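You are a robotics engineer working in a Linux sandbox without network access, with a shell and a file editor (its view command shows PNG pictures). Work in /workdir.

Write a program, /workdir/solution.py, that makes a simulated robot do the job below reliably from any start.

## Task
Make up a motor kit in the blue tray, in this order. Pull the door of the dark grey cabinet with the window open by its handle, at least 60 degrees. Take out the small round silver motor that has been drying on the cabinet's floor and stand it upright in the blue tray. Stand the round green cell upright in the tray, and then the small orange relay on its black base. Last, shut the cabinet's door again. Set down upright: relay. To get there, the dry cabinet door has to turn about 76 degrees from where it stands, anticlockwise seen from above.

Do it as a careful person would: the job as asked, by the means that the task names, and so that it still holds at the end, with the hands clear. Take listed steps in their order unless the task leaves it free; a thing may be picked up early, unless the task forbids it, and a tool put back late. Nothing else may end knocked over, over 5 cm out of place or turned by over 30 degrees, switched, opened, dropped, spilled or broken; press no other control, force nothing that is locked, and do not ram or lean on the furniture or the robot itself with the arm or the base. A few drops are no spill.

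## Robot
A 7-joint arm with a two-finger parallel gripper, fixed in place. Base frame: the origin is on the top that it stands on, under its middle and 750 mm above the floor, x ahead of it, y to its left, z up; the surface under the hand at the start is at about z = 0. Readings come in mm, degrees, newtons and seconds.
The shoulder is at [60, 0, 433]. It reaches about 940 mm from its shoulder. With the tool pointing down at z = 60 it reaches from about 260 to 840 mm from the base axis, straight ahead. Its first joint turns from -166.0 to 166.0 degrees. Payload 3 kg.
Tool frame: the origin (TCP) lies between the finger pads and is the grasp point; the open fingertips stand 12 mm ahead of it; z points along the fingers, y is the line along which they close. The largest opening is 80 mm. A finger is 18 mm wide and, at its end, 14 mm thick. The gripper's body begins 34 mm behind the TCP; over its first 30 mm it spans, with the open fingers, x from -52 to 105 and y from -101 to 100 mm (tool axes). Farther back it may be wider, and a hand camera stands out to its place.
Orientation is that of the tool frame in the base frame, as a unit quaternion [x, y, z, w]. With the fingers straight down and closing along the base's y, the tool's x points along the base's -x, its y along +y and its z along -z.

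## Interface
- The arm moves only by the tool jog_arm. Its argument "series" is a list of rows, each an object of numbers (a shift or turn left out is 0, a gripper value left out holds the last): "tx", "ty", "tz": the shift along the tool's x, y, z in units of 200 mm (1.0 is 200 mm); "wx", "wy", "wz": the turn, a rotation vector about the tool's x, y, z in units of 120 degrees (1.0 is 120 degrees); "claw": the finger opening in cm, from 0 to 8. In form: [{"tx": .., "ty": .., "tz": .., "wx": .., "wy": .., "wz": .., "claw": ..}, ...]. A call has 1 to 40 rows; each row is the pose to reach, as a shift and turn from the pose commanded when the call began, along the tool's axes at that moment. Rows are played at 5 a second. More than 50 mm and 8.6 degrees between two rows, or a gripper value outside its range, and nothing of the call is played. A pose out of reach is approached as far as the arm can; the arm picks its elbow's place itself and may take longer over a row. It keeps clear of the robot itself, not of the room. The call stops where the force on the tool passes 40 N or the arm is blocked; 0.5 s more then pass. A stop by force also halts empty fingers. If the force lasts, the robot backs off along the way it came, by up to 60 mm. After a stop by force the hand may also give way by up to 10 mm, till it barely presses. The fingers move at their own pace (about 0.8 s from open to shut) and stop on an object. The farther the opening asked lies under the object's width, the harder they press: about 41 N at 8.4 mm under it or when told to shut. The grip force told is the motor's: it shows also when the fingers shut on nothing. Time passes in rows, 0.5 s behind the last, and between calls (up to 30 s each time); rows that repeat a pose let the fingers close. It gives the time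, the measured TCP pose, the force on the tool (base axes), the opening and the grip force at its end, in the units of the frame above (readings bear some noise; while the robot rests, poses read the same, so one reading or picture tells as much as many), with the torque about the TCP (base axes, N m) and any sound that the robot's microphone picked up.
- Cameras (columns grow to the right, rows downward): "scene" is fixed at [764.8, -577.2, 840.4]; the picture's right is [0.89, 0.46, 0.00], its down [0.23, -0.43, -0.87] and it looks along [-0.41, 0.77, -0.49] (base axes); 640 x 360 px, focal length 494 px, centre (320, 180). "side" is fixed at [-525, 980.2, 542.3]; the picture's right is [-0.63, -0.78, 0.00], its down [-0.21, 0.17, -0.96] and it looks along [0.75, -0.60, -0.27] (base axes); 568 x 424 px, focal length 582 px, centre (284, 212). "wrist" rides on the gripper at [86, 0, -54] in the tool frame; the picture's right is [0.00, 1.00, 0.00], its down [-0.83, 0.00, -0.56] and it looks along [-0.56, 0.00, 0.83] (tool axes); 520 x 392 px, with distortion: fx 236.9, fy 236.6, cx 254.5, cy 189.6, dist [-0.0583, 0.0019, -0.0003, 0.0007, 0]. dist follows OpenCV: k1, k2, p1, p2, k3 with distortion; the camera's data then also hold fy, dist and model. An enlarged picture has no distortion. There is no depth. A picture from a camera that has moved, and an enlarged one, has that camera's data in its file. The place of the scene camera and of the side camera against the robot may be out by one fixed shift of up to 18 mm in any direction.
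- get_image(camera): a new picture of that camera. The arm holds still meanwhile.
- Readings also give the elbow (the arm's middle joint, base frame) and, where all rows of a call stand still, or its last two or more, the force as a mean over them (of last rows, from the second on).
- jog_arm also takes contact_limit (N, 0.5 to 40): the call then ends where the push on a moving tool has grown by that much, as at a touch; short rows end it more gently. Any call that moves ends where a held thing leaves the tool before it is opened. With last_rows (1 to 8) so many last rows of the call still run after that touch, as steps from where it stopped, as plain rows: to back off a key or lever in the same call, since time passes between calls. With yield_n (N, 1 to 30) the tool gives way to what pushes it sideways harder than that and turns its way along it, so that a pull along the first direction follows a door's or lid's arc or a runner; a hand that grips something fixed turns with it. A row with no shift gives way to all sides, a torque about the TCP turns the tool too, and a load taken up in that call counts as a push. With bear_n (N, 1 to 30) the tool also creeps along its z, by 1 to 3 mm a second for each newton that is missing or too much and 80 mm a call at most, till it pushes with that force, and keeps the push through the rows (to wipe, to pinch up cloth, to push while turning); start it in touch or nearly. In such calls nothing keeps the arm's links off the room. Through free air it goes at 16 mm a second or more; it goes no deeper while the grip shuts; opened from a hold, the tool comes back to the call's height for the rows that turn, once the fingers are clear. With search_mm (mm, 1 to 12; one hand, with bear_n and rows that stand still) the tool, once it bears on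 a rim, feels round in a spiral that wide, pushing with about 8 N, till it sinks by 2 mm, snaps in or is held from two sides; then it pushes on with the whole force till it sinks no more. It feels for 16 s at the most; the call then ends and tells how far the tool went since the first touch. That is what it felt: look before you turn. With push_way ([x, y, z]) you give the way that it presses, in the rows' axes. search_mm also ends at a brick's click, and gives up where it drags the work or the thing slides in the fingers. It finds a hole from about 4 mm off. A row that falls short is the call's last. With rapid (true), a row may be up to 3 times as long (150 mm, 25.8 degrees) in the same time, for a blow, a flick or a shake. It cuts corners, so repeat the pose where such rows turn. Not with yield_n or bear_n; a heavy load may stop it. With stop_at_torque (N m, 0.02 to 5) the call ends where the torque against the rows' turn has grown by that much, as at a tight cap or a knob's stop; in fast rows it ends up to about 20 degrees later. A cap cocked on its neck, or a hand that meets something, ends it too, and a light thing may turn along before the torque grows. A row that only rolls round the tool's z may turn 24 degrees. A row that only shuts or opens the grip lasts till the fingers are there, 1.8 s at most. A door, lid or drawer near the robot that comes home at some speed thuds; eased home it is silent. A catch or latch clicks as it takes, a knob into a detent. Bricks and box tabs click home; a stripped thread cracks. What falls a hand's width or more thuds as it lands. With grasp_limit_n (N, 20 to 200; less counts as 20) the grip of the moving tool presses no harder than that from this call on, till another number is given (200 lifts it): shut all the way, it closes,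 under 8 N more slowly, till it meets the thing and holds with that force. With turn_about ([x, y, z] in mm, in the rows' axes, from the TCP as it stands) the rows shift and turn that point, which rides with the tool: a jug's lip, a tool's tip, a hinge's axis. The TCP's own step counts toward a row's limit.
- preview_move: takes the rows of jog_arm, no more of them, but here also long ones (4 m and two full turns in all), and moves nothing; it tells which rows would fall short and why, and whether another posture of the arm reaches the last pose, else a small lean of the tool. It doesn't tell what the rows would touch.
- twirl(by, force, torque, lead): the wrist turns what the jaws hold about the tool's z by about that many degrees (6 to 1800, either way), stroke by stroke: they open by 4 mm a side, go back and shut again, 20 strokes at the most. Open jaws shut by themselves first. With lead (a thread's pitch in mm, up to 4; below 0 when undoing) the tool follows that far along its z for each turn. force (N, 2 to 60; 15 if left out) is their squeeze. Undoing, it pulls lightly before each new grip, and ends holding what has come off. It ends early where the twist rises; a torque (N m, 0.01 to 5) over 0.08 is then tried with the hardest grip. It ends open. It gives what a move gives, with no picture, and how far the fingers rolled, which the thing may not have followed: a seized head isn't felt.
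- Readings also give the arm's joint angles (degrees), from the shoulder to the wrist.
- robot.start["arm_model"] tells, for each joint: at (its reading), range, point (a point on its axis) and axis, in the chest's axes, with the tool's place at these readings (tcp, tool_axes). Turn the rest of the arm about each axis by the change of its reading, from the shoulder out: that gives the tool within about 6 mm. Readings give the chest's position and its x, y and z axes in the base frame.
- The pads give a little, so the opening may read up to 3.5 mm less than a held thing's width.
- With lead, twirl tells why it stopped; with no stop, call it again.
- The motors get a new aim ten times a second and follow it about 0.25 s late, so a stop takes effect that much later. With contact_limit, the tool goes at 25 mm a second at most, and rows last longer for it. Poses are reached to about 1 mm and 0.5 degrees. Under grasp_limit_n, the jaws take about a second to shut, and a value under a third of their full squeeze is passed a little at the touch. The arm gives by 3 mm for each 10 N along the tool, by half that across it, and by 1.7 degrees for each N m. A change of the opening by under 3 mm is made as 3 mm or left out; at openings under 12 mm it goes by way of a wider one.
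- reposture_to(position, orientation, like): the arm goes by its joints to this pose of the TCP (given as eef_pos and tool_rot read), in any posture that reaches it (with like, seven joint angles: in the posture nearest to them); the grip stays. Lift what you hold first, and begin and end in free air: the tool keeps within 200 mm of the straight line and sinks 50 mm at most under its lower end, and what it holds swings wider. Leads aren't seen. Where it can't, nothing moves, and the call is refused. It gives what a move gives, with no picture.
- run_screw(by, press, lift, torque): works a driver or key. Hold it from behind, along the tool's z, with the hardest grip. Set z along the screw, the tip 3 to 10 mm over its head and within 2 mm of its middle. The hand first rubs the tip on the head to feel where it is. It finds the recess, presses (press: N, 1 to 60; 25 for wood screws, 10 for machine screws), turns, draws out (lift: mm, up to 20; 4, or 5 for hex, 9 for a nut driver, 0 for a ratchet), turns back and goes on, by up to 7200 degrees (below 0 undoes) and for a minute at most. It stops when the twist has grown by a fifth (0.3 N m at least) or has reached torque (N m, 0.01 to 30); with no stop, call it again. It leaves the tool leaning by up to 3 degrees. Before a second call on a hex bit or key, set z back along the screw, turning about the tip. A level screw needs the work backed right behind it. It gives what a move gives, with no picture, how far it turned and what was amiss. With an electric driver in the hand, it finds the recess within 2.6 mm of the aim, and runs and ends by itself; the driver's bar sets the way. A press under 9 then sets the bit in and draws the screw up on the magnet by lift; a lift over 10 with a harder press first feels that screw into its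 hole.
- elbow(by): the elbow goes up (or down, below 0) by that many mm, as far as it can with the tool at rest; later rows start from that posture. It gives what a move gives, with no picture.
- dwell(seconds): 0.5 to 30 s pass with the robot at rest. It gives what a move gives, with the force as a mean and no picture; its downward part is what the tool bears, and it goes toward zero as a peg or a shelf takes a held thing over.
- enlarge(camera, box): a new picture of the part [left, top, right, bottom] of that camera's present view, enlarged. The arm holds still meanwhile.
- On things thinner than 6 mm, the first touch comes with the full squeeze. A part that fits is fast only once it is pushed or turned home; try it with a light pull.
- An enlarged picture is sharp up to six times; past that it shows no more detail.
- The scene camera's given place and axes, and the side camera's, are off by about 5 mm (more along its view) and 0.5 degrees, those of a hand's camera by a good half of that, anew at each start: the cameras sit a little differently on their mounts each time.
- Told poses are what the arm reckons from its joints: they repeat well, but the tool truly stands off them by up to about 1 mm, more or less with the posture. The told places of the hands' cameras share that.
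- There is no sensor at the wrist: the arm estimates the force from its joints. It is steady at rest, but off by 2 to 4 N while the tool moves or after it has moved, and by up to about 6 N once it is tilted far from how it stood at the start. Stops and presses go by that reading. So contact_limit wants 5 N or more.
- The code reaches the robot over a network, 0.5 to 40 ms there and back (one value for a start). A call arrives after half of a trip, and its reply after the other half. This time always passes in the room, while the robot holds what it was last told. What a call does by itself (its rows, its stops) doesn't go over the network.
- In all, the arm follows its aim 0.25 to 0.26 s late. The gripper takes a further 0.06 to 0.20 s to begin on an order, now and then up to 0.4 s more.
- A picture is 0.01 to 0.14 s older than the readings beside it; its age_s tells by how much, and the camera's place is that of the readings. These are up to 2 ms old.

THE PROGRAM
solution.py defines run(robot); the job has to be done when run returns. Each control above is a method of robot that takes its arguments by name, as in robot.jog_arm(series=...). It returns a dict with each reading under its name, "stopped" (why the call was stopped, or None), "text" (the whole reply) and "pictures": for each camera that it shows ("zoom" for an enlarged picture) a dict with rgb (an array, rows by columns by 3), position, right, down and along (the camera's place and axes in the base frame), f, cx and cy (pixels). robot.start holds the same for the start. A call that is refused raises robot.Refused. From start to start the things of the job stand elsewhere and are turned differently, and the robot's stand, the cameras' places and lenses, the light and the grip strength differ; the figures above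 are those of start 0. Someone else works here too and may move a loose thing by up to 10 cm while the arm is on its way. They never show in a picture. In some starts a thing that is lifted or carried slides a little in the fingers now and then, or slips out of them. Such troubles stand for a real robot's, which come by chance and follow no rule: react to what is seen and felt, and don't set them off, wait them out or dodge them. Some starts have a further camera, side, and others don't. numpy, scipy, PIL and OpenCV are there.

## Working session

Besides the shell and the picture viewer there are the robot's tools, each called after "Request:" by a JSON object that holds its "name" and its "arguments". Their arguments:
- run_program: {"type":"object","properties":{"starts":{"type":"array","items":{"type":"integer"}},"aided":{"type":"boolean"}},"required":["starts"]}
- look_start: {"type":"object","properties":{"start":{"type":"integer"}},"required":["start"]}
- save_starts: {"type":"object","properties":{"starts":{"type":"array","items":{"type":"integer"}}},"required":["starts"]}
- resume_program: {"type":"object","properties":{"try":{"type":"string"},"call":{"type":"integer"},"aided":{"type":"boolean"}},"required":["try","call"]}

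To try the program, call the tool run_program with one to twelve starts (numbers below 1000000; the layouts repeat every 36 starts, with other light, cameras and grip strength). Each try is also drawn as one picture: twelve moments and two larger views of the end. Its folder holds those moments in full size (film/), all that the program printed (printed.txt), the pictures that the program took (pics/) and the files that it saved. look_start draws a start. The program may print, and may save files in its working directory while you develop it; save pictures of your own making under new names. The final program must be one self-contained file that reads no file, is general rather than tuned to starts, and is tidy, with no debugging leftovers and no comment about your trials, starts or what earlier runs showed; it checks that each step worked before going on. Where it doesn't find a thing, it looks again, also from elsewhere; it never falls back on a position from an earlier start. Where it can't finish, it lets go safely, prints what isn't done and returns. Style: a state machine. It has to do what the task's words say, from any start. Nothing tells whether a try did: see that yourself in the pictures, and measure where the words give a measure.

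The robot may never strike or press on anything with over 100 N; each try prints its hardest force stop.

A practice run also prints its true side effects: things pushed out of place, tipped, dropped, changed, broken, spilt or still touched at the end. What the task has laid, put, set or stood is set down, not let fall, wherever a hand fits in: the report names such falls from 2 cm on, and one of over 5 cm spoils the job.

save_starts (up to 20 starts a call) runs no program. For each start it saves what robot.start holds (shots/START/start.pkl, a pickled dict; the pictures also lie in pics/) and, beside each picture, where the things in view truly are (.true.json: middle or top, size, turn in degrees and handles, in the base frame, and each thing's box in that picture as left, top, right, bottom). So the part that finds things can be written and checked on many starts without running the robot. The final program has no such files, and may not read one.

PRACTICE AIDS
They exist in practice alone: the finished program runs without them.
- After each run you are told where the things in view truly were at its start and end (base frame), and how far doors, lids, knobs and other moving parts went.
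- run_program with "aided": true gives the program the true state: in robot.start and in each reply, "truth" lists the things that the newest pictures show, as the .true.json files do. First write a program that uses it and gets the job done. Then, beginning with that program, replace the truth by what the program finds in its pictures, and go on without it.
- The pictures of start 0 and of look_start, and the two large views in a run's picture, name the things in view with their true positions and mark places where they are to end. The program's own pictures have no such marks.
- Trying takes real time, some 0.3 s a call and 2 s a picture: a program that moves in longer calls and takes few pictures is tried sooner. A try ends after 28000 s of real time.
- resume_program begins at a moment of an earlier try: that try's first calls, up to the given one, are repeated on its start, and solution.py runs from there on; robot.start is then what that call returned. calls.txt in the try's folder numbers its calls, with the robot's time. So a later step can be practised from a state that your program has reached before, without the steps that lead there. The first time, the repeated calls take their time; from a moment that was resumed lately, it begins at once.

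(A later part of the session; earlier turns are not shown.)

```bash
cd /workdir && cat src/30_plan.py src/35_moves.py
```

```text
# --------------------------------------------------------------------------
# Planning
# --------------------------------------------------------------------------

# Clearance of links, hand, fingers and load in mm: the least accepted, enough, and in travel.
LEAST_GAP = np.array([7.0, 4.0, 1.5, 3.0])
AMPLE_GAP = np.array([50.0, 22.0, 9.0, 15.0])
TRAVEL_GAP = np.array([25.0, 15.0, 12.0, 18.0])
# The robot stops when its forearm comes near its own column, so that needs more.
OWN_GUARD = 22.0
LINKS, HAND = slice(0, 1), slice(1, 4)


@dataclass
class Setting:
    """What the arm has to clear, the jaws' opening, a load's spheres in the tool frame and how much less
    clearance than usual will do for the hand. In travel the tool keeps under the ceiling and out of the fences."""
    boxes: list
    opening: float
    load: np.ndarray = None
    slack: float = 0.0
    ceiling: float = np.inf
    fences: tuple = ()


@dataclass
class Option:
    """Tool poses to be followed, what they are for and, once planned, the postures at their ends."""
    poses: list
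    cost: float = 0.0
    choice: object = None
    posture: np.ndarray = None
    last_posture: np.ndarray = None


def between(a, b, count):
    """`count` poses on the straight way from pose a, left out, to pose b."""
    turn = Rotation.from_matrix(a[1].T @ b[1]).as_rotvec()
    shares = np.arange(1, count + 1) / count
    turns = a[1] @ Rotation.from_rotvec(shares[:, None] * turn).as_matrix()
    return [(a[0] + (b[0] - a[0]) * share, axes) for share, axes in zip(shares, turns)]


def turn_between(a, b):
    return np.degrees(Rotation.from_matrix(a[1].T @ b[1]).magnitude())


def alike(a, b):
    return np.linalg.norm(a[0] - b[0]) < 7 and turn_between(a, b) < 18


def slide(places, axes):
    """Poses with fixed axes through the places, three to each leg."""
    legs = [np.linspace(a, b, 4)[1:] for a, b in zip(places, places[1:])]
    return [(place, axes) for place in np.vstack([places[0], *legs])]


def crowding(gaps, of=HAND):
    """Cost of clearances: 10 for each that is just acceptable."""
    return 10 * (np.clip((AMPLE_GAP[of] - gaps) / (AMPLE_GAP[of] - LEAST_GAP[of]), 0, None) ** 2).sum(axis=-1)


def hand_costs(gaps):
    return np.where((gaps >= LEAST_GAP[HAND]).all(axis=-1), crowding(gaps), np.inf)


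def hand_gaps(place, axes, setting):
    """Clearances of hand, fingers and load at tool poses."""
    gaps = np.full((*place.shape[:-1], 3), 1e3)
    for column, balls in enumerate((np.array(HAND_SPHERES, float), finger_spheres(setting.opening), setting.load)):
        if balls is not None:
            centres = place[..., None, :] + balls[:, :3] @ axes.swapaxes(-1, -2)
            gaps[..., column] = (distance_to(setting.boxes + OWN_COLUMN, centres) - balls[:, 3]).min(axis=-1)
    return gaps + setting.slack


def stacked(options):
    """The places and the axes of all the Options' poses, as two arrays."""
    return (np.array([[pose[k] for pose in option.poses] for option in options]) for k in (0, 1))


def room_costs(options, settings):
    """What the hand's clearance costs along each of the Options; infinite where it has no room."""
    places, axes = stacked(options)
    gaps, fits = np.full((len(options), 3), 1e3), np.ones(len(options), bool)
    for _, steps in groupby(range(len(settings)), lambda k: id(settings[k])):
        steps = list(steps)
        gaps[fits] = np.minimum(gaps[fits], hand_gaps(places[fits][:, steps], axes[fits][:, steps], settings[steps[0]]).min(axis=1))
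        fits = hand_costs(gaps) < np.inf
        if not fits.any():
            break
    return hand_costs(gaps)


def shortlist(options, settings):
    """The Options that leave room for the hand, cheapest first, with that room counted into their cost."""
    costs = room_costs(options, settings) if options else []
    kept = [replace(option, cost=option.cost + cost) for option, cost in zip(options, costs) if cost < np.inf]
    return sorted(kept, key=lambda option: option.cost)


def distinct(ranked, count):
    """The first of the ranked Options whose postures differ from each other."""
    kept = []
    for option in ranked:
        if len(kept) < count and all(np.abs(option.posture - other.posture).max() > 25 for other in kept):
            kept.append(option)
    return kept


class Planner:
    """Picks postures and ways that keep the arm, the hand and its load clear."""

    WEIGHTS = np.array([1.0, 1.0, 0.8, 0.8, 0.5, 0.5, 0.3])

    def __init__(self, kinematics):
        self.arm = kinematics
        self.random = np.random.default_rng(0)

    def link_gaps(self, centres, radii, setting):
        forearm = slice(-len(LINK_SPHERES[5] + LINK_SPHERES[6]), None)
        own = distance_to(OWN_COLUMN, centres[:, forearm], far=160) - radii[forearm] - OWN_GUARD
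        return np.minimum((distance_to(setting.boxes, centres) - radii).min(axis=1), own.min(axis=1))

    def gaps(self, q, setting):
        """Clearances of links, hand, fingers and load: from the Setting's boxes, then from the bench's clutter."""
        centres, radii, place, axes = self.arm.spheres(q)
        return np.column_stack([gaps for each in (setting, replace(setting, boxes=BENCH_CLUTTER))
                                for gaps in (self.link_gaps(centres, radii, each), hand_gaps(place, axes, each))])

    def rank(self, options, settings, current, onward=False):
        """The Options that can be followed, with postures, best first. Each step has its Setting.
        They begin in any posture, or `onward` from the current one."""
        options, ranked, size = shortlist(options, settings), [], 300 if onward else 36
        for first in range(0, len(options), size):
            batch = options[first:first + size]
            if ranked and ranked[0].cost < batch[0].cost + 3:
                break
            ranked += self._followable(batch, settings, current, onward)
            ranked.sort(key=lambda option: option.cost)
        return ranked

    def _followable(self, options, settings, current, onward):
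        """Tries scattered postures for the Options, then more round the most promising ones."""
        places, axes = stacked(options)
        owner = np.arange(len(options) if onward else 500) % len(options)
        start = np.tile(current, (len(owner), 1)) if onward else self._guesses(places[owner, 0], axes[owner, 0])
        found = []
        for spread in (0,) if onward else (25, 10, 0):
            if not onward:
                start, miss = self.arm.track(start, places[owner, 0], axes[owner, 0], rounds=8, damping=1e-3, limited=True)
                start, owner = start[miss < 0.5], owner[miss < 0.5]
                if not len(start):
                    break
            costs, excess, end = self._route_costs(start, places[owner], axes[owner], settings)
            costs += [options[n].cost for n in owner] + 0.025 * np.linalg.norm((start - current) * self.WEIGHTS, axis=1)
            found += [replace(options[owner[n]], cost=costs[n], posture=start[n], last_posture=end[n])
                      for n in np.flatnonzero(excess <= 0)]
            kept = np.argsort(costs + 2 * excess.clip(0))[:24].repeat(4)
            start, owner = start[kept] + self.random.normal(0, spread, (len(kept), 7)), owner[kept]
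        return found

    def _guesses(self, place, axes):
        """Rough postures for the poses, with the elbow swung about the line from shoulder to wrist."""
        count = len(place)
        reach = place - WRIST_LENGTH * axes[:, :, 2] - self.arm.shoulder
        length = np.linalg.norm(reach, axis=1)
        bend = np.arccos(np.clip(length / ARM_LENGTH, 0, 1))
        raised = np.column_stack([np.arctan2(reach[:, 1], reach[:, 0]), np.arccos(reach[:, 2] / length) - bend - 0.25])
        swivel = reach / length[:, None] * self.random.normal(0, 1.0, (count, 1))
        upper, elbow = Rotation.from_rotvec(swivel) * Rotation.from_euler("ZY", raised), 2 * bend + 0.45
        lower = (upper * Rotation.from_rotvec(elbow[:, None] * [0, 1, 0])).inv() * Rotation.from_matrix(axes)
        shoulder, wrist = (turn.as_euler("ZYZ", degrees=True) for turn in (upper, lower))
        for joints, mirrored in ((shoulder, (np.abs(shoulder[:, 2]) > 90) ^ (self.random.random(count) < 0.15)),
                                 (wrist, (wrist[:, 1] < 50) & (self.random.random(count) < 0.5))):
            joints[mirrored] = joints[mirrored] * [1, -1, 1] + [180, 0, 180]
        middle = (self.arm.low + self.arm.high) / 2
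        return middle + wrap(np.column_stack([shoulder, np.degrees(elbow), wrist]) - middle)

    def _route_costs(self, q, places, axes, settings):
        """Follows the poses as the arm would. Gives the cost of the links' clearance, joint stops and
        joint speed, how far these overstep what is allowed, and the last posture."""
        gap, margin = np.full(len(q), 1e3), np.full(len(q), 1e3)
        jump, miss, lean = np.zeros(len(q)), np.zeros(len(q)), np.zeros(len(q))
        strides = np.maximum(1, np.linalg.norm(np.diff(places, axis=1, prepend=places[:, :1]), axis=2) / 25)
        for k, setting in enumerate(settings):
            moved, error = self.arm.track(q, places[:, k], axes[:, k])
            jump, miss, q = np.maximum(jump, np.abs(moved - q).max(axis=1) / strides[:, k]), np.maximum(miss, error), moved
            gap = np.minimum(gap, self.link_gaps(*self.arm.spheres(q)[:2], setting))
            margin = np.minimum(margin, self.arm.margin(q))
            lean = np.maximum(lean, np.abs(np.sin(np.radians(q[:, 1])) * np.sin(np.radians(q[:, 2]))))
        cost = (crowding(gap[:, None], LINKS) + 8 * np.clip(1 - margin / 20, 0, None) ** 2
                + 0.05 * np.clip(jump - 6, 0, None) ** 2 + 5 * lean ** 2)
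        return cost, np.max([LEAST_GAP[0] - gap, -margin, miss - 1, jump - 22], axis=0), q

    def way(self, start, goal, setting):
        """Postures that lead from start to goal through free air, or None."""
        ends = list(zip((start, goal), self.gaps(np.array([start, goal]), setting)))

        def clear(a, b):
            return self._leg_is_clear(a, b, setting, ends)

        if clear(start, goal):
            return [goal]
        for spread, count in ((150, 150), (450, 600)):
            corners = self._search(np.vstack([start, goal, self._waypoints(setting, ends, spread, count)]), clear)
            if corners is not None:
                way = [start]
                while len(corners):
                    far = next(k for k in reversed(range(len(corners))) if k == 0 or clear(way[-1], corners[k]))
                    way.append(corners[far])
                    corners = corners[far + 1:]
                return way[1:]
        return None

    def _search(self, nodes, clear, neighbours=14):
        """The shortest clear chain of nodes from the first to the second. Legs are checked when they come up."""
        lengths = cdist(nodes * self.WEIGHTS, nodes * self.WEIGHTS)
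        near = lengths.argsort(axis=1).argsort(axis=1) <= neighbours
        near[:2] = True
        lengths = np.where(near | near.T, lengths ** 1.3, 0)
        graph, checked = csr_matrix(lengths), set()
        for _ in range(500):
            towards = dijkstra(graph, indices=1, return_predecessors=True)[1]
            if towards[0] < 0:
                break
            chain = [0]
            while chain[-1] != 1:
                chain.append(towards[chain[-1]])
            for a, b in zip(chain, chain[1:]):
                if (a, b) not in checked and not clear(nodes[a], nodes[b]):
                    graph[a, b] = graph[b, a] = np.inf
                    break
                checked.add((a, b))
            else:
                return nodes[chain[1:]]
        return None

    def _is_free(self, q, setting, ends):
        """Which postures keep the clearance for travel; near the way's ends their own is enough."""
        need = np.tile(TRAVEL_GAP, 2)
        for end, gaps in ends:
            need = np.minimum(need, gaps - 2 + 0.3 * np.linalg.norm((q - end) * self.WEIGHTS, axis=1, keepdims=True))
        place = self.arm.forward(q)[0]
        inside = distance_to(setting.fences, place) > 0 if setting.fences else True
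        return (self.gaps(q, setting) >= need).all(axis=1) & (place[:, 2] < setting.ceiling) & inside

    def _leg_is_clear(self, a, b, setting, ends):
        length = np.linalg.norm((b - a) * self.WEIGHTS)
        return all(self._is_free(np.linspace(a, b, 3 + int(length / spacing)), setting, ends).all() for spacing in (9.0, 1.5))

    def _waypoints(self, setting, ends, spread, count):
        """Free postures beside the direct way, with the tool shifted by up to about `spread` mm."""
        (start, _), (goal, _) = ends
        share = np.clip(self.random.uniform(-0.4, 1.4, (5 * count, 1)), 0, 1)
        scale = self.random.uniform(0.05, 1, (len(share), 1))
        q = start + share * (goal - start)
        place, axes, _ = self.arm.forward(q)
        place += spread * scale * self.random.normal([0, 0, 0.6], 0.5, place.shape)
        place[:, 2] = np.minimum(place[:, 2], setting.ceiling - self.random.uniform(20, 90, len(q)))
        q, _ = self.arm.track(q, place, axes, rounds=6, damping=1e-2, limited=True)
        q += spread / 20 * scale * self.random.normal(size=q.shape)
        return q[self._is_free(q, setting, ends) & (self.arm.margin(q) > 4)][:count]


# --------------------------------------------------------------------------
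# The moves of the job, each as Options with their Settings
# --------------------------------------------------------------------------

CAMERA_PLACE = np.array([86.0, 0.0, -54.0])
CAMERA_PITCH = 34.0
# The rows of the wrist picture that the fingers leave free, and how far their middle lies off the camera's axis.
FREE_ROWS, FREE_ROWS_OFFSET = 250, 12.0
HANDLE_OPENING = 32.0
# How much wider than a part the jaws are opened, with the slack and the cost of that. As a last resort
# the hand may come closer to things, by as much as its spheres stand out from it.
TIGHT_SLACK = 3.0
PICK_PLAYS = ((24, 0, 0), (16, 0, 8), (9, 0, 25), (24, TIGHT_SLACK, 40), (16, TIGHT_SLACK, 45), (9, TIGHT_SLACK, 50))
RELEASE_PLAY = 14.0
LOWEST_TCP = 17.0
HOVER = 46.0
EDGE_MARGIN = 45.0
LEANS = (0, -10, 10, -20, 20, -30, 30, -40, 38, -50, 45, -60, -67, -75)
LYING_TILTS = (0, -12, 12, -23, 20, 25, 30, -35, -45, -52, -58)
LYING_TURNS = (0, 10, -10, 19, -19, 30, -30)
SLOTS = [np.array([x, y, TRAY_FLOOR]) for x in (-46, -23, 0, 23, 46) for y in (-30, 0, 30)]
# Spots on the bare strip of bench in front of the cabinet, in its frame.
BENCH_SPOTS = [np.array([x, y, 0.0]) for x in range(-440, -90, 70) for y in (160, 225, 290)]


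@dataclass
class Hold:
    """How a part sits in the hand: its width between the jaws, and the tool's pose in its frame."""
    part: Part
    width: float
    place: np.ndarray
    axes: np.ndarray
    cost: float

    @property
    def lean(self):
        """How far the fingers point away from straight down when the part is upright."""
        return np.degrees(np.arccos(-self.axes[2, 2]))

    @property
    def can_stand(self):
        return abs(self.axes[2, 1]) < 0.1 and self.lean < 76

    def pose_at(self, frame):
        return frame.to_base(self.place), frame.axes @ self.axes

    def spheres(self, sag=0.0):
        centres = np.linspace(12 - sag, self.part.size[2] - 10, 4)[:, None] * UP
        return np.column_stack([(centres - self.place) @ self.axes, np.full(4, self.part.size[0] / 2 + 1)])


def upright_holds(part):
    """The ways to hold a part that stands, the best first. A round part is held at a slant:
    in line with the fingers it can wedge itself into the pads' grooves."""
    slant = 20 * part.is_round
    holds = [Hold(part, width, height * UP, hand(90 * (side == 0), lean),
                  abs(abs(lean) - slant) / 6 + 0.8 * (height - part.grips[0][2]) + 8 * (side == 0) + 25 * (abs(lean) < slant))
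             for side, width, height in part.grips for lean in LEANS]
    return sorted(holds, key=lambda hold: hold.cost)


def lying_holds(room, part):
    """The ways to hold a part that lies, with room for the hand, the best first. Some only serve to shift it:
    near its foot, or from end to end."""
    frame, length = room.parts[part], part.size[2]
    floor = room.floor_under(room.middle_of(part))[2]
    grips = [*part.grips, (2, length, length / 2)] + [(1, part.grips[0][1], height) for height in (9, 17)] * part.is_round
    boxes, holds = room.boxes(without=part) + room.floors(), []
    for (side, width, height), yaw, tilt in product(grips, range(0, 360, 90), LYING_TILTS):
        axes = frame.axes.T @ hand(frame.yaw + yaw, tilt)
        if abs(axes[side, 1]) < 0.95:
            continue
        found, (x, y, z) = [], frame.to_base(height * UP)
        for rise, aside in product((1.5, 5, 7.5), (0, 5, -5) if side == 2 else (0,)):
            place = [x, y, max(floor + LOWEST_TCP, z) + rise] + aside * spin(frame.yaw)[:, 1]
            cost = abs(tilt) / 12 + rise + abs(aside) + abs(height - 0.6 * length) / 4 + 8 * (side != 1)
            found.append(Hold(part, width, frame.to_local(place), axes, cost))
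        grasps = [Option([hold.pose_at(frame.turned(turn, hold.place))], hold.cost + abs(turn) / 2, hold)
                  for hold in found for turn in LYING_TURNS]
        holds += [grasp.choice for grasp in shortlist(grasps, [Setting(boxes, width + 9, slack=TIGHT_SLACK)])[:1]]
    return sorted(holds, key=lambda hold: hold.cost)


def views(room, target, yaws, pitches, distances, setting):
    """Poses that show the target in the wrist picture; earlier values are preferred."""
    hiders = STAND + [box for shape, frame in room.things() if shape not in KIT for box in shape.boxes(frame)]
    options = []
    for (i, yaw), (j, pitch), (k, distance) in product(enumerate(yaws), enumerate(pitches), enumerate(distances)):
        eye = target - distance * hand(yaw, pitch)[:, 2]
        axes = hand(yaw, pitch + FREE_ROWS_OFFSET - CAMERA_PITCH)
        hidden = distance_to(hiders, np.linspace(eye, target, 60)[:-12]).min() < 5
        options.append(Option([(eye - axes @ CAMERA_PLACE, axes)], 0.5 * i + 2 * j + 2 * k + 30 * hidden))
    return options, [setting]


def retreats(pose, setting):
    """A hand's width away from where the tool is: back, up, or in between."""
    place, axes = pose
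    back, level = -axes[:, 2], -axes[:, 2] * [1, 1, 0]
    ways = [length * unit(way) for length in (60, 30) for way in (back, back + UP, UP, level + 0.2 * UP)]
    return [Option([(place + way / 2, axes), (place + way, axes)], n) for n, way in enumerate(ways)], [setting] * 2


def handle_pose(door, tilt, rise, lead):
    return door.to_base(HANDLE + rise * UP), hand(door.yaw + lead, tilt)


def swings(room, goal):
    """Onto the door's handle, round the hinge to the goal angle, and off again."""
    angles = np.linspace(room.door_angle, goal, 21)
    options = []
    for (tilt, rise), lead in product(((35, 40), (45, 20), (45, 0), (52, -20), (55, 10)), (0, 8, 15, 20, 25)):
        arc = [handle_pose(room.cabinet.turned(angle), tilt, rise, lead) for angle in angles]
        onto, off = ([(place - back * axes[:, 2], axes) for back in (22, 45)] for place, axes in (arc[0], arc[-1]))
        options.append(Option(onto[::-1] + arc + off, choice=(tilt, rise, lead)))
    steps = np.r_[angles[0], angles[0], angles, goal, goal]
    return options, [Setting(replace(room, door_angle=angle).boxes() + BENCH_TOP, HANDLE_OPENING) for angle in steps]


def picks(room, hold, shunned):
    """Onto a part, up a little and away with it; a part that is taken askew turns into line between the jaws.
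    Yields Options and Settings for one opening after another, each pick with the first that suits it."""
    part, frame = hold.part, room.parts[hold.part]
    options = []
    for turn, rise in product(range(-180, 180, 10), [19]) if frame.upright else product(LYING_TURNS, (19, 0)):
        askew = 0 if part.is_round and frame.upright else abs(wrap(turn, 180))
        place, axes = hold.pose_at(frame.turned(turn, hold.place))
        lifted = place + (8 if rise else 3) * UP
        before, away = place - 70 * axes[:, 2], lifted + rise * UP - (20 if rise else 45) * axes[:, 2]
        if room.in_cabinet(place):
            away = lifted - (room.cabinet.to_local(place)[0] + 30) * room.cabinet.axes[:, 0]
            if axes[2, 0] > 0.57:
                before = place - 55 * unit(axes[:, 2] * [1, 1, 0.3])
        if askew <= 30 and not any(alike((place, axes), pose) for pose in shunned):
            least_play = 8 + askew * (0.25 if frame.upright else 0.42)
            cost = hold.cost + askew / (4 if frame.upright else 2) + 10 * (not rise)
            options.append(Option(slide([before, place, lifted, away], axes), cost, least_play))
    boxes = room.boxes(without=part) + room.floors()
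    for play, slack, cost in PICK_PLAYS:
        if options:
            settings = [Setting(boxes, hold.width + play, slack=slack)] * 4 + [Setting(boxes, hold.width, slack=slack)] * 6
            suits = (room_costs(options, settings) < np.inf) & [option.choice <= play for option in options]
            if suits.any():
                yield [Option(option.poses, option.cost + cost, (hold, play)) for option in compress(options, suits)], settings
            options = list(compress(options, ~suits))


def strokes(room, part):
    """With shut jaws onto the top of a part that lies hemmed in, and on towards its free side, to roll it there."""
    frame = room.parts[part]
    top = np.r_[frame.to_base(0.42 * part.size[2] * UP)[:2], frame.to_base(part.corners)[:, 2].max()]
    boxes = room.boxes(without=part)
    options = []
    for side, turn in product((90, -90), (0, 180)):
        way = spin(frame.yaw + side)[:, 0]
        touch = top + FINGERTIP * UP + way
        places = [touch + 45 * UP, touch, touch + 11 * way + UP, touch + 24 * way + 9 * UP, touch + 24 * way + 45 * UP]
        free = distance_to(boxes, [room.middle_of(part) + 30 * way])[0]
        options.append(Option(slide(places, hand(frame.yaw + side + turn)), 130 - 3 * free))
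    return options, [Setting(boxes, 0.0)] * 13


def placings(room, hold, berths):
    """Down into one of the berths, each a frame for the part with its cost, and back with the jaws opened."""
    options = []
    for frame, cost in berths:
        place, axes = hold.pose_at(frame)
        down, back = slide([place + HOVER * UP, place], axes), slide([place, place + 30 * UP - 40 * axes[:, 2]], axes)
        options.append(Option(down + back, cost, frame))
    boxes = room.boxes(without=hold.part)
    loaded, empty = Setting(boxes, hold.width, hold.spheres()), Setting(boxes + room.floors(), hold.width + RELEASE_PLAY)
    return options, [loaded] * 4 + [empty] * 4


def standing(room, spots, costs):
    return [(Frame(spot, room.tray.yaw + yaw), cost) for spot, cost in zip(spots, costs) for yaw in range(0, 360, 15)]


def tray_berths(room, part):
    """Berths in the tray, weighed by how little room they leave for the relay's low grip."""
    spots = room.tray.to_base(SLOTS)
    costs = np.zeros(len(spots))
    if part is not RELAY and not room.stands_in_tray(RELAY):
        low = upright_holds(RELAY)[0]
        poses = [low.pose_at(frame) for frame, _ in standing(room, spots, costs)]
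        place, axes = (np.array(column) for column in zip(*poses))
        setting = Setting(room.boxes(without=part), low.width + RELEASE_PLAY, low.spheres())
        gaps = hand_gaps(place, axes, setting)
        for n, spot in enumerate(spots):
            taken = hand_gaps(place, axes, replace(setting, boxes=part.boxes(Frame(spot))))
            costs[n] = -4 * np.log(1e-4 + np.exp(-hand_costs(np.minimum(gaps, taken)) / 3).sum())
    return standing(room, spots, costs - costs.min())


def bench_spots(room, part):
    """Spots on the bench and their costs: the further from other things the better."""
    spots = [spot for spot in room.cabinet.to_base(BENCH_SPOTS) if not room.in_tray(spot)]
    return spots, (130 - distance_to(room.boxes(without=part), spots + 25 * UP)) / 10


def bench_berths(room, part):
    """Berths on the bench. A squat part may also be set on the edge of its foot, from where it settles upright."""
    berths = standing(room, *bench_spots(room, part))
    rests = [] if part.is_round else [tipped(20) @ spin(roll) for roll in range(0, 360, 90)]
    return berths + [(part.resting(frame.origin, frame.yaw, rest), cost + 5) for frame, cost in berths for rest in rests]


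def lying_berths(room, part, rank):
    """Berths for a part that stays lying, from which the arm can then take it so as to stand it up."""
    berths, rest = [], max(part.lying_rests, key=lambda rest: rest[2] @ room.parts[part].rest[2])
    for yaw in range(0, 360, 30):
        options = []
        for spot, cost in zip(*bench_spots(room, part)):
            frame = part.resting(spot, room.cabinet.yaw + yaw, rest)
            place = np.r_[frame.to_base(part.grips[-1][2] * UP)[:2], LOWEST_TCP + 1.5]
            for axes in (hand(frame.yaw + 180, 25), hand(frame.yaw, -52)):
                options.append(Option(slide([place - 70 * axes[:, 2], place], axes), cost, frame))
        ranked = rank(options, [Setting(room.boxes(without=part) + BENCH_TOP, part.size[0] + PICK_PLAYS[0][0])] * 4)
        berths += {id(option.choice): (option.choice, option.cost) for option in reversed(ranked)}.values()
    return berths


def cleared(places, turns, setting):
    """The places, each raised as far as the load needs to pass amply over what stands there."""
    lifts = np.arange(0, 41, 10)
    centres = places[:, None] + setting.load[:, :3] @ turns.swapaxes(1, 2)
    gaps = distance_to(setting.boxes, centres + lifts[:, None, None, None] * UP) - setting.load[:, 3]
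    return places + maximum_filter1d(lifts[(gaps.min(axis=2) > AMPLE_GAP[3] - 3).argmax(axis=0)], 3)[:, None] * UP


def carries(room, hold, start, berths):
    """From the start pose to the likeliest of the berths: low, and well within the bench's edge."""
    options, settings = placings(room, hold, berths)
    for option in options:
        option.cost += turn_between(start, option.poses[0]) / 30
    aloft = Setting(room.boxes(without=hold.part) + BENCH_FLATS, hold.width, hold.spheres(sag=10))
    ways, shares = [], np.linspace(0, 1, 21)[:, None]
    for placing in shortlist(options, settings)[:60]:
        hover = placing.poses[0]
        first = np.r_[start[0][:2], hover[0][2]]
        bulge = (4 * shares * (1 - shares)) ** 0.8 * spin(heading(hover[0] - first))[:, 1]
        turns = np.array([axes for _, axes in [start, *between(start, hover, len(shares) - 1)]])
        for aside in (0, 60, -60, 140, -140, 220, -220, 300, -300):
            places = first + shares * (hover[0] - first) + aside * bulge
            margins, strides = room.to_edge(places), np.linalg.norm(np.diff(places, axis=0), axis=1)
            if margins.min() > min(EDGE_MARGIN, margins[0], margins[-1]) - 3:
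                exposure = strides @ (0.02 + 0.3 * np.clip(1 - margins[1:] / (3 * EDGE_MARGIN), 0, None) ** 2)
                for route in (cleared(places, turns, aloft), places + 30 * UP, places + 70 * UP):
                    cost = placing.cost + exposure + (route - places)[:, 2].mean() / 4
                    ways.append(Option([*zip(route, turns), *placing.poses], cost, placing.choice))
    return ways, [aloft] * len(shares) + settings
```

```bash
cd /workdir && cat src/40_robot.py src/50_vision.py; cat dev/build.sh dev/fuzz.sh
```

```text
# --------------------------------------------------------------------------
# Driving the robot
# --------------------------------------------------------------------------

class Setback(Exception):
    """A step did not work out."""


class NoRoom(Setback):
    """The arm has no way to where it should go, and has stayed where it was."""


class Arm:
    """The robot's controls, in poses of the base frame."""

    def __init__(self, robot):
        self.robot = robot
        self.kinematics = Kinematics(robot.start)
        self.planner = Planner(self.kinematics)
        self.held_width = None
        self._note(robot.start)

    def _note(self, reply):
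        self.place = np.array(reply["eef_pos"], float)
        self.axes = Rotation.from_quat(reply["tool_rot"]).as_matrix()
        self.joints = np.array(reply["joint angles"], float)
        self.force = np.array(reply["contact_force"], float)
        self.opening = reply["opening"]
        text = reply.get("text", "")
        self.stopped = reply.get("stopped") or ("its way is out of reach" if "out of reach" in text else None)
        self.clicked = "click" in text
        if self.held_width and self.opening < self.held_width - 7:
            self.held_width = None
            raise Setback("what the jaws held has slipped")

    @property
    def pose(self):
        return self.place, self.axes

    def follow(self, poses, origin=None, **options):
        """Plays poses as rows, counted from `origin` or else the measured pose. False if stopped."""
        place, axes = origin or self.pose
        rows = []
        for goal_place, goal_axes in poses:
            shift = axes.T @ (goal_place - place) / 200
            turn = Rotation.from_matrix(axes.T @ goal_axes).as_rotvec(degrees=True) / 120
            rows.append(dict(zip(("tx", "ty", "tz", "wx", "wy", "wz"), map(float, (*shift, *turn)))))
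        self._note(self.robot.jog_arm(series=rows, **options))
        return not self.stopped

    def trace(self, poses, step=12.0, **options):
        """Straight from pose to pose, at most `step` mm to a row. False if stopped."""
        rows = [self.pose]
        for place, axes in poses:
            turn = turn_between(rows[-1], (place, axes))
            rows += between(rows[-1], (place, axes), 1 + int(max(np.linalg.norm(place - rows[-1][0]) / step, turn / 5)))
        rows = rows[1:] + rows[-1:]
        return all(self.follow(rows[k:k + 40], **options) for k in range(0, len(rows), 40))

    def move(self, *poses, **options):
        """Like trace, for moves that should touch nothing."""
        if not self.trace(poses, **options):
            raise Setback(f"the hand was stopped ({self.stopped})")

    def feel_down(self, place):
        """Slowly down to the place, or till something bears the hand's load. True at a touch."""
        touches = []
        while len(touches) < 5 and not self.trace([(place, self.axes)], step=1.5, contact_limit=6):
            if touches and abs(touches[-1] - self.place[2]) < 2:
                break
            touches.append(self.place[2])
            self.trace([(self.place + 3 * UP, self.axes)], step=2)
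        return bool(self.stopped)

    def open(self, opening):
        self.held_width = None
        self._note(self.robot.jog_arm(series=[{"claw": float(opening) / 10}] * 2))
        if self.opening < opening - 6:
            raise Setback("the jaws did not open")

    def grip(self, width):
        """Shuts the jaws on a thing of that width, and watches from then on that it stays."""
        self._note(self.robot.jog_arm(series=[{"claw": 0.0}] * 2))
        if not -5 < self.opening - width < 9:
            raise Setback(f"the jaws shut to {self.opening:.0f} mm, not to {width:.0f} mm")
        self.held_width = width

    def rank(self, options, settings, onward=False):
        return self.planner.rank(options, settings, self.joints, onward)

    def begin(self, ranked, *settings):
        """Travels to the beginning of the first of the ranked Options that has a free way, and returns it.
        Later Settings are only used if the earlier ones leave no way."""
        for setting, option in product(settings, distinct(ranked, 4)):
            way = self.planner.way(self.joints, option.posture, setting)
            if way:
                for corner in way:
                    self._travel(corner)
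                return option
        raise NoRoom("there is no free way for the arm" if ranked else "the arm has no room there")

    def _travel(self, goal):
        """To a posture, in hops short enough to stay on the planned way, and gently with a load."""
        hop = 15 if self.held_width else 45
        count = 1 + int(np.linalg.norm((goal - self.joints) * Planner.WEIGHTS) / hop)
        for q in np.linspace(self.joints, goal, count + 1)[1:]:
            (place,), (axes,), _ = self.kinematics.forward(q)
            try:
                self._note(self.robot.reposture_to(position=place.tolist(), like=q.tolist(),
                                                   orientation=Rotation.from_matrix(axes).as_quat().tolist()))
            except self.robot.Refused:
                self.move(*((p[0], a[0]) for p, a, _ in map(self.kinematics.forward, np.linspace(self.joints, q, 5)[1:])))
            if self.stopped or np.abs(self.joints - q).max() > 25:
                raise Setback(f"the arm did not get along its way ({self.stopped or 'it took another posture'})")


# --------------------------------------------------------------------------
# Seeing: a shape is drawn as the camera would see it, and matched by edges and colour
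# --------------------------------------------------------------------------

EDGE_SHARE = 0.6
GRAIN = 0.012


def ramp(values, start, end):
    return np.clip((values - start) / (end - start), 0, 1)


def colour_map(rgb, colour):
    """How well each pixel fits the colour, from 0 to 1."""
    red, green, blue = np.log(rgb + 6).transpose(2, 0, 1)
    if colour == "green":
        return ramp(np.minimum(green - red, green - blue + 0.05), 0.05, 0.25)
    if colour == "blue":
        return ramp(blue - green, 0.25, 0.42) * ramp(blue - red, 0.3, 0.5)
    if colour == "orange":
        return ramp(red - blue, 0.55, 0.95) * ramp(red - green, 0.0, 0.15)
    if colour == "grey":
        return ramp(np.ptp([red, green, blue], axis=0), 0.4, 0.17)
    if colour == "pale":
        return ramp(rgb.min(axis=2), 45, 85)
    if colour == "dark":
        return ramp(rgb[..., 0], 135, 75) * ramp(np.abs(blue - red), 0.6, 0.4)
    return ramp(rgb.max(axis=2), 85, 45)


def edge_map(image):
    """Edges of any contrast, as their strength times the cosine and sine of twice their direction."""
    shape = (*image.shape[:2], -1)
    image = cv2.GaussianBlur(image, (0, 0), 0.9)
    gx, gy = (cv2.Sobel(image, cv2.CV_32F, *order, scale=1 / 8).reshape(shape) for order in ((1, 0), (0, 1)))
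    xx, yy, xy = ((a * b).mean(axis=2) for a, b in ((gx, gx), (gy, gy), (gx, gy)))
    scale = 0.5 * (xx + yy) + 1.2 * cv2.GaussianBlur(xx + yy, (0, 0), 2.0) + GRAIN ** 2
    return np.dstack([(xx - yy) / scale, 2 * xy / scale])


def cast(shape, frame, eye, rays):
    """Where rays first meet a shape, in ray lengths, and on which face: 3 times the solid's number plus an axis."""
    start = frame.to_local(eye).astype(np.float32)
    rays = np.ascontiguousarray((rays @ frame.axes.astype(np.float32)).transpose(2, 0, 1))
    depth, face = np.full(rays.shape[1:], np.inf, np.float32), np.full(rays.shape[1:], -1)
    with np.errstate(divide="ignore", invalid="ignore"):
        for n, solid in enumerate(shape.solids):
            low, high = np.float32(solid.low) - start, np.float32(solid.high) - start
            a, b = low[:, None, None] / rays, high[:, None, None] / rays
            enter, leave = np.minimum(a, b), np.maximum(a, b)
            if solid.is_round:
                (x, y, _), radius = (low + high) / 2, (high[0] - low[0]) / 2
                flat, towards = rays[0] ** 2 + rays[1] ** 2, rays[0] * x + rays[1] * y
                root = np.sqrt(towards ** 2 - flat * (x * x + y * y - radius ** 2))
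                enter[:2], leave[:2] = (towards - root) / flat, (towards + root) / flat
            first = enter.max(axis=0)
            hit = (first > 0) & (first < np.minimum(leave.min(axis=0), depth))
            depth[hit], face[hit] = first[hit], 3 * n + enter[:, hit].argmax(axis=0)
    return depth, face


class Picture:
    """A camera's picture. `rows` limits the part in use; `correction` shifts the camera along its own axes."""

    def __init__(self, data, rows=None, correction=(0, 0, 0)):
        self.rgb = np.asarray(data["rgb"], np.float32)[:rows]
        self.axes = np.array([data["right"], data["down"], data["along"]], float).T
        self.eye = np.array(data["position"], float) + self.axes @ correction
        self.focal = np.array([data["f"], data.get("fy") or data["f"]])
        self.centre = np.array([data["cx"], data["cy"]]) - 0.5
        self.k1, self.k2 = (0, 0) if data.get("dist") is None else data["dist"][:2]

    def pixels(self, points):
        """Where points show, and whether they are within the picture."""
        local = (points - self.eye) @ self.axes
        flat = np.clip(local[..., :2] / np.maximum(local[..., 2:], 1e-3), -1.5, 1.5)
        square = (flat ** 2).sum(axis=-1, keepdims=True)
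        pixels = self.centre + self.focal * flat * (1 + self.k1 * square + self.k2 * square ** 2)
        inside = (pixels >= 0) & (pixels <= np.array(self.rgb.shape[1::-1]) - 1)
        return pixels.astype(np.float32), inside.all(axis=-1) & (local[..., 2] > 0)

    def tints(self, points, colour):
        """How well the colour fits where rows of points show."""
        rgb = cv2.remap(self.rgb, self.pixels(points)[0], None, cv2.INTER_LINEAR, borderMode=cv2.BORDER_REPLICATE)
        return colour_map(rgb, colour)


class Patch:
    """A picture round a point, redrawn as if looked at squarely, with `scale` mm to a pixel."""

    def __init__(self, picture, centre, half, scale, colours, hiders):
        self.eye, self.half, self.scale, self.colours = picture.eye, half, scale, colours
        self.distance = np.linalg.norm(centre - self.eye)
        along = (centre - self.eye) / self.distance
        right = np.cross(picture.axes[:, 1], along)
        right /= np.linalg.norm(right)
        self.axes = np.column_stack([right, np.cross(along, right), along])
        x, y = np.meshgrid(*[np.arange(-half, half + 1) * scale] * 2)
        self.rays = np.float32(np.dstack([x, y, np.full_like(x, self.distance, float)]) @ self.axes.T)
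        pixels, self.shown = picture.pixels(self.eye + self.rays)
        shrink = scale * picture.focal[0] / self.distance
        rgb = cv2.GaussianBlur(picture.rgb, (0, 0), 0.4 * shrink) if shrink > 1.3 else picture.rgb
        self.rgb = cv2.remap(rgb, pixels, None, cv2.INTER_CUBIC, borderMode=cv2.BORDER_REPLICATE).clip(0, 255)
        for shape, frame in hiders:
            self.shown &= cast(shape, frame, self.eye, self.rays)[0] > 1 - 30 / self.distance
        tints = [colour_map(self.rgb, colour) - 0.5 for colour in colours]
        self.features = np.float32(np.dstack([edge_map(np.log(self.rgb + 15)), *tints]) * self.shown[..., None])

    def template(self, shape, frame, half):
        """Weights for the features, whose sum is near 1 where the shape is and near 0 elsewhere."""
        inner = slice(self.half - half, self.half + half + 1)
        face = cast(shape, frame, self.eye, self.rays[inner, inner])[1]
        edges = edge_map(np.float32(face))
        tints = []
        for colour in self.colours:
            own = np.array([solid.colour == colour for solid in shape.solids] + [False])[face // 3]
            beside = ~own & (cv2.dilate(np.uint8(own), cv2.getStructuringElement(cv2.MORPH_ELLIPSE, (11, 11))) > 0)
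            tints.append((own - beside * own.sum() / (beside.sum() + 1)) / (np.sqrt(own.sum()) + 1))
        weight = (1 - EDGE_SHARE) / (sum(tint.clip(0).sum() for tint in tints) + 1e-6)
        return np.float32(np.dstack([EDGE_SHARE * edges / ((edges ** 2).sum() + 1e-6), *(weight * t for t in tints)]))

    def scores(self, shape, frame, half, points):
        """How well the shape fits when it is moved from the patch's centre to each of the points."""
        response = cv2.matchTemplate(self.features, self.template(shape, frame, half), cv2.TM_CCORR)
        local = (points - self.eye) @ self.axes
        pixels = local[:, :2] / local[:, 2:] * self.distance / self.scale + self.half - half
        return cv2.remap(response, np.float32(pixels[None]), None, cv2.INTER_CUBIC, borderMode=cv2.BORDER_REPLICATE)[0]


@dataclass
class Sighting:
    score: float
    frame: Frame


def best(sightings):
    return max(sightings, key=lambda sighting: sighting.score, default=Sighting(0.0, None))


def match(pictures, shape, frames, reach, scale, hiders=(), plane=np.eye(3)[:2]):
    """The best fit of each of the frames when it may shift by up to `reach` along the plane."""
    centre, radius = np.mean([frame.to_base(shape.middle) for frame in frames], axis=0), np.linalg.norm(shape.size) / 2
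    steps = np.arange(-reach, reach + 1e-6, scale / 2 if reach < 12 * scale else scale)
    shifts = np.array(list(product(steps, steps))) @ plane
    colours = sorted({solid.colour for solid in shape.solids} - {None})
    scores = np.zeros((len(frames), len(shifts)))
    for picture in pictures:
        half = int(radius / scale / np.sqrt(max(1 - (radius / np.linalg.norm(centre - picture.eye)) ** 2, 0.4))) + 4
        patch = Patch(picture, centre, half + 3 + int(1.4 * reach / scale), scale, colours, hiders)
        if patch.shown.any():
            scores += [patch.scores(shape, frame, half, centre + shifts) for frame in frames]
    return [Sighting(row.max() / len(pictures), frame.shifted(shifts[row.argmax()])) for frame, row in zip(frames, scores)]


def refine(pictures, shape, frame, steps, hiders=()):
    """Homes in on a shape; each step gives the reach, the scale and the turns to try."""
    for reach, scale, turns in steps:
        sighting = best(match(pictures, shape, [frame.turned(turn, shape.middle) for turn in turns], reach, scale, hiders))
        frame = sighting.frame
    return sighting


def leading(sightings, shape, count):
    """The best sightings that differ from each other, best first."""
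    kept, outlines = [], []
    for sighting in sorted(sightings, key=lambda sighting: -sighting.score):
        corners = sighting.frame.to_base(shape.corners)
        if len(kept) < count and all(np.abs(corners - other).max() > shape.size.max() / 2 for other in outlines):
            kept.append(sighting)
            outlines.append(corners)
    return kept


def tiles(room, pictures, around, radius, step):
    """Spots on the bench and the cabinet's floor that show in the pictures, within the radius."""
    xs, ys = 10 + step * (np.arange(-int(1000 / step), int(280 / step)) + 0.5), np.arange(-200, 400, step)
    spots = [room.floor_under(room.cabinet.to_base((x, y, 0))) for x, y in product(xs, ys)]
    return [spot for spot in spots if np.linalg.norm((spot - around)[:2]) < radius + 0.7 * step
            and (room.door_angle > 30 or not room.in_cabinet(spot)) and any(p.pixels(spot)[1] for p in pictures)]


def camera_correction(picture, opening):
    """How far the wrist camera sits from its told place, along its axes, as the fingers in its picture show."""
    pad, back = opening / 2 + np.array([0, 9.4]), opening / 2 + np.array([9.4, 13.2])
    fingers = Shape(*(Solid((-8.8, min(side * y), -4.5), (8.8, max(side * y), 13), colour)
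                      for side in (-1, 1) for y, colour in ((pad, "dark"), (back, None))))
    axes = picture.axes @ spin(-90) @ hand(0, CAMERA_PITCH).T @ hand(0, 0)
    tcp = picture.eye - axes @ CAMERA_PLACE
    along = (tcp - picture.eye) / np.linalg.norm(CAMERA_PLACE)
    frames = [Frame(tcp + depth * along, 0, axes) for depth in np.arange(-12, 12.1, 0.75)]
    seen = best(match([picture], fingers, frames, 9, 0.5, plane=np.array([axes[:, 1], np.cross(along, axes[:, 1])])))
    return (tcp - seen.frame.origin) @ picture.axes if seen.score > 0.25 else np.zeros(3)


def locate_cabinet(pictures):
    """Searches all round the robot for a cabinet whose door is turned its way."""
    found = []
    for x, y in product(range(-1120, 1121, 160), repeat=2):
        if 500 < np.hypot(x, y) < 1150:
            frames = [CABINET.resting(np.array([x, y, 0]), heading((x, y)) + turn) for turn in range(-60, 61, 12)]
            found += match(pictures, CABINET, frames, 96, 12)
    steps = ((60, 10, range(-12, 13, 6)), (20, 6, range(-4, 5, 2)))
    return best(refine(pictures, CABINET, seen.frame, steps) for seen in leading(found, CABINET, 6))


def measure_cabinet(picture, guess):
    steps = ((44, 4, range(-12, 13, 3)), (8, 2, range(-2, 3)), (3, 1.2, np.arange(-0.6, 0.7, 0.3)))
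    return refine([picture], CABINET_PANEL, guess, steps)


def measure_door(picture, room, angles):
    """The angle, out of those given, at which the door fits the picture best, and by how much it beats the rest."""
    scores = [match([picture], DOOR, [room.cabinet.turned(angle)], 1.5, 1.5)[0].score for angle in angles]
    return angles[np.argmax(scores)], max(scores) - np.median(scores)


def find_tray(pictures, room, around, radius):
    hiders = [(CABINET_WALLS, room.cabinet), (DOOR, room.door), (STAND_PLATE, BASE)]
    found = []
    for spot in tiles(room, pictures, around, radius, 80):
        if not room.in_cabinet(spot):
            frames = [Frame(spot * [1, 1, 0], yaw) for yaw in range(0, 180, 15)]
            found += match(pictures, TRAY, frames, 52, 4, hiders)
    steps = ((24, 3, (-10, -5, 0, 5, 10)), (6, 1.5, (-3, -1.5, 0, 1.5, 3)), (2, 1, (-0.7, 0, 0.7)))
    return best(refine(pictures, TRAY, seen.frame, steps, hiders) for seen in leading(found, TRAY, 3))


def fit_part(pictures, room, part, frame, reach=10):
    """Homes in on a part that is about where the frame says."""
    turns = (0,) if part.is_round and frame.upright else np.arange(-2, 3)
    frame = part.resting(room.floor_under(frame.to_base(part.middle)), frame.yaw, frame.rest)
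    steps = ((reach, 1, 8 * np.array(turns)), (3, 0.7, 2.5 * np.array(turns)))
    return refine(pictures, part, frame, steps, room.things(without=part) + [(STAND_PLATE, BASE)])


def sheen(picture, frames):
    """What to add to the scores of lying motors. The can mirrors what is round it, so that it has
    few edges in the blue tray; only its crest is always grey."""
    axes = np.array([frame.to_base(np.linspace(6, 34, 8)[:, None] * UP) for frame in frames])
    along = np.array([frame.axes[:, 2] for frame in frames])[:, None]
    across = 20 * np.cross(along, UP)
    grey = np.sort(picture.tints(axes + 13 * (UP - along[..., 2:] * along), "grey"))[:, 1]
    blue = np.mean([picture.tints(axes + side * across, "blue").mean(axis=1) for side in (-1, 1)], axis=0)
    return 0.2 * grey * blue - 0.25 * (1 - grey)


def core_gaps(room, part, frames):
    """For each frame, the distance from the part's axis to the nearest other thing."""
    cores = [frame.to_base(np.linspace(9, part.size[2] - 9, 5)[:, None] * UP) for frame in frames]
    return distance_to(room.solids(without=part), cores).min(axis=1)


def weighed(pictures, room, part, sightings):
    """The sightings that do not put the part into some other thing, a lying motor's with its sheen counted in."""
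    if not sightings:
        return []
    frames = [seen.frame for seen in sightings]
    extras = np.mean([sheen(picture, frames) for picture in pictures], axis=0) * (part is MOTOR)
    return [Sighting(seen.score + extra * (not seen.frame.upright), seen.frame)
            for seen, extra, gap in zip(sightings, extras, core_gaps(room, part, frames)) if gap > 5]


def leaning_fits(pictures, room, part, frame):
    """Fits of a round part that rests with one end on some other thing, about where it seems to lie."""
    if frame.upright or not part.is_round or core_gaps(room, part, [frame])[0] > 30:
        return []
    frames = [part.resting(frame.to_base(part.middle), frame.yaw, tipped(tilt)) for tilt in (45, 58, 72, 108, 122, 135)]
    fits = [fit_part(pictures, room, part, frame, reach=16) for frame in frames]
    gaps = core_gaps(room, part, [seen.frame for seen in fits])
    return [Sighting(seen.score - 0.03, seen.frame) for seen, gap in zip(fits, gaps) if gap < 18]


def find_part(pictures, room, part, around, radius, may_lie):
    """The fits of a part within the radius and clear of other things, best first: upright or, if it may, lying."""
    poses = [(yaw, np.eye(3)) for yaw in range(0, 360, 360 if part.is_round else 24)]
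    if may_lie:
        poses += product(range(0, 360, 24), part.lying_rests)
    hiders = room.things(without=part) + [(STAND_PLATE, BASE)]
    found = []
    for spot in tiles(room, pictures, around, radius, 56):
        for upright in (True, False)[:1 + may_lie]:
            frames = [part.resting(spot, yaw, rest) for yaw, rest in poses if (rest[2, 2] > 0.9) == upright]
            found += match(pictures, part, frames, 36, 1.5, hiders)
    found = [fit_part(pictures, room, part, seen.frame) for seen in leading(weighed(pictures, room, part, found), part, 8)]
    for seen in leading(found, part, 3):
        found += leaning_fits(pictures, room, part, seen.frame)
    return leading(weighed(pictures, room, part, found), part, 8)


def cell_by_its_tab(picture, room, frame):
    """A lying cell's frame with its top at the end that has the metal tab; None if neither end shows."""
    disc = np.array([[(x, y, CELL.size[2]) for x, y in product(range(-8, 9), repeat=2) if np.hypot(x, y) <= 8]])
    for end in (frame, CELL.end_for_end(frame)):
        face = end.to_base(disc)
        middle = face.mean(axis=(0, 1))
        if (unit(picture.eye - middle) @ end.axes[:, 2] > 0.35 and picture.pixels(face)[1].all()
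                and distance_to(room.solids(without=CELL), np.linspace(middle, picture.eye, 200)).min() > 5):
            return end if picture.tints(face, "green").mean() < 0.75 else CELL.end_for_end(end)
    return None


# build.sh            -> final file;   build.sh dev [hook] -> with the logging harness
cd /workdir; cat src/00_head.py src/10_arm.py src/20_world.py src/30_plan.py src/35_moves.py src/40_robot.py src/50_vision.py src/60_job.py > solution.py
if [ "$1" = dev ]; then cat dev/spy.py $2 >> solution.py; fi
python -m py_compile solution.py && wc -l solution.py
# fuzz.sh mode from to
export OMP_NUM_THREADS=1; cd /workdir
python dev/fake.py $1 $(seq $2 2 $3) > /tmp/f_$1_a.txt 2>&1 & python dev/fake.py $1 $(seq $(($2+1)) 2 $3) > /tmp/f_$1_b.txt 2>&1; wait
cat /tmp/f_$1_a.txt /tmp/f_$1_b.txt | sort -n
```

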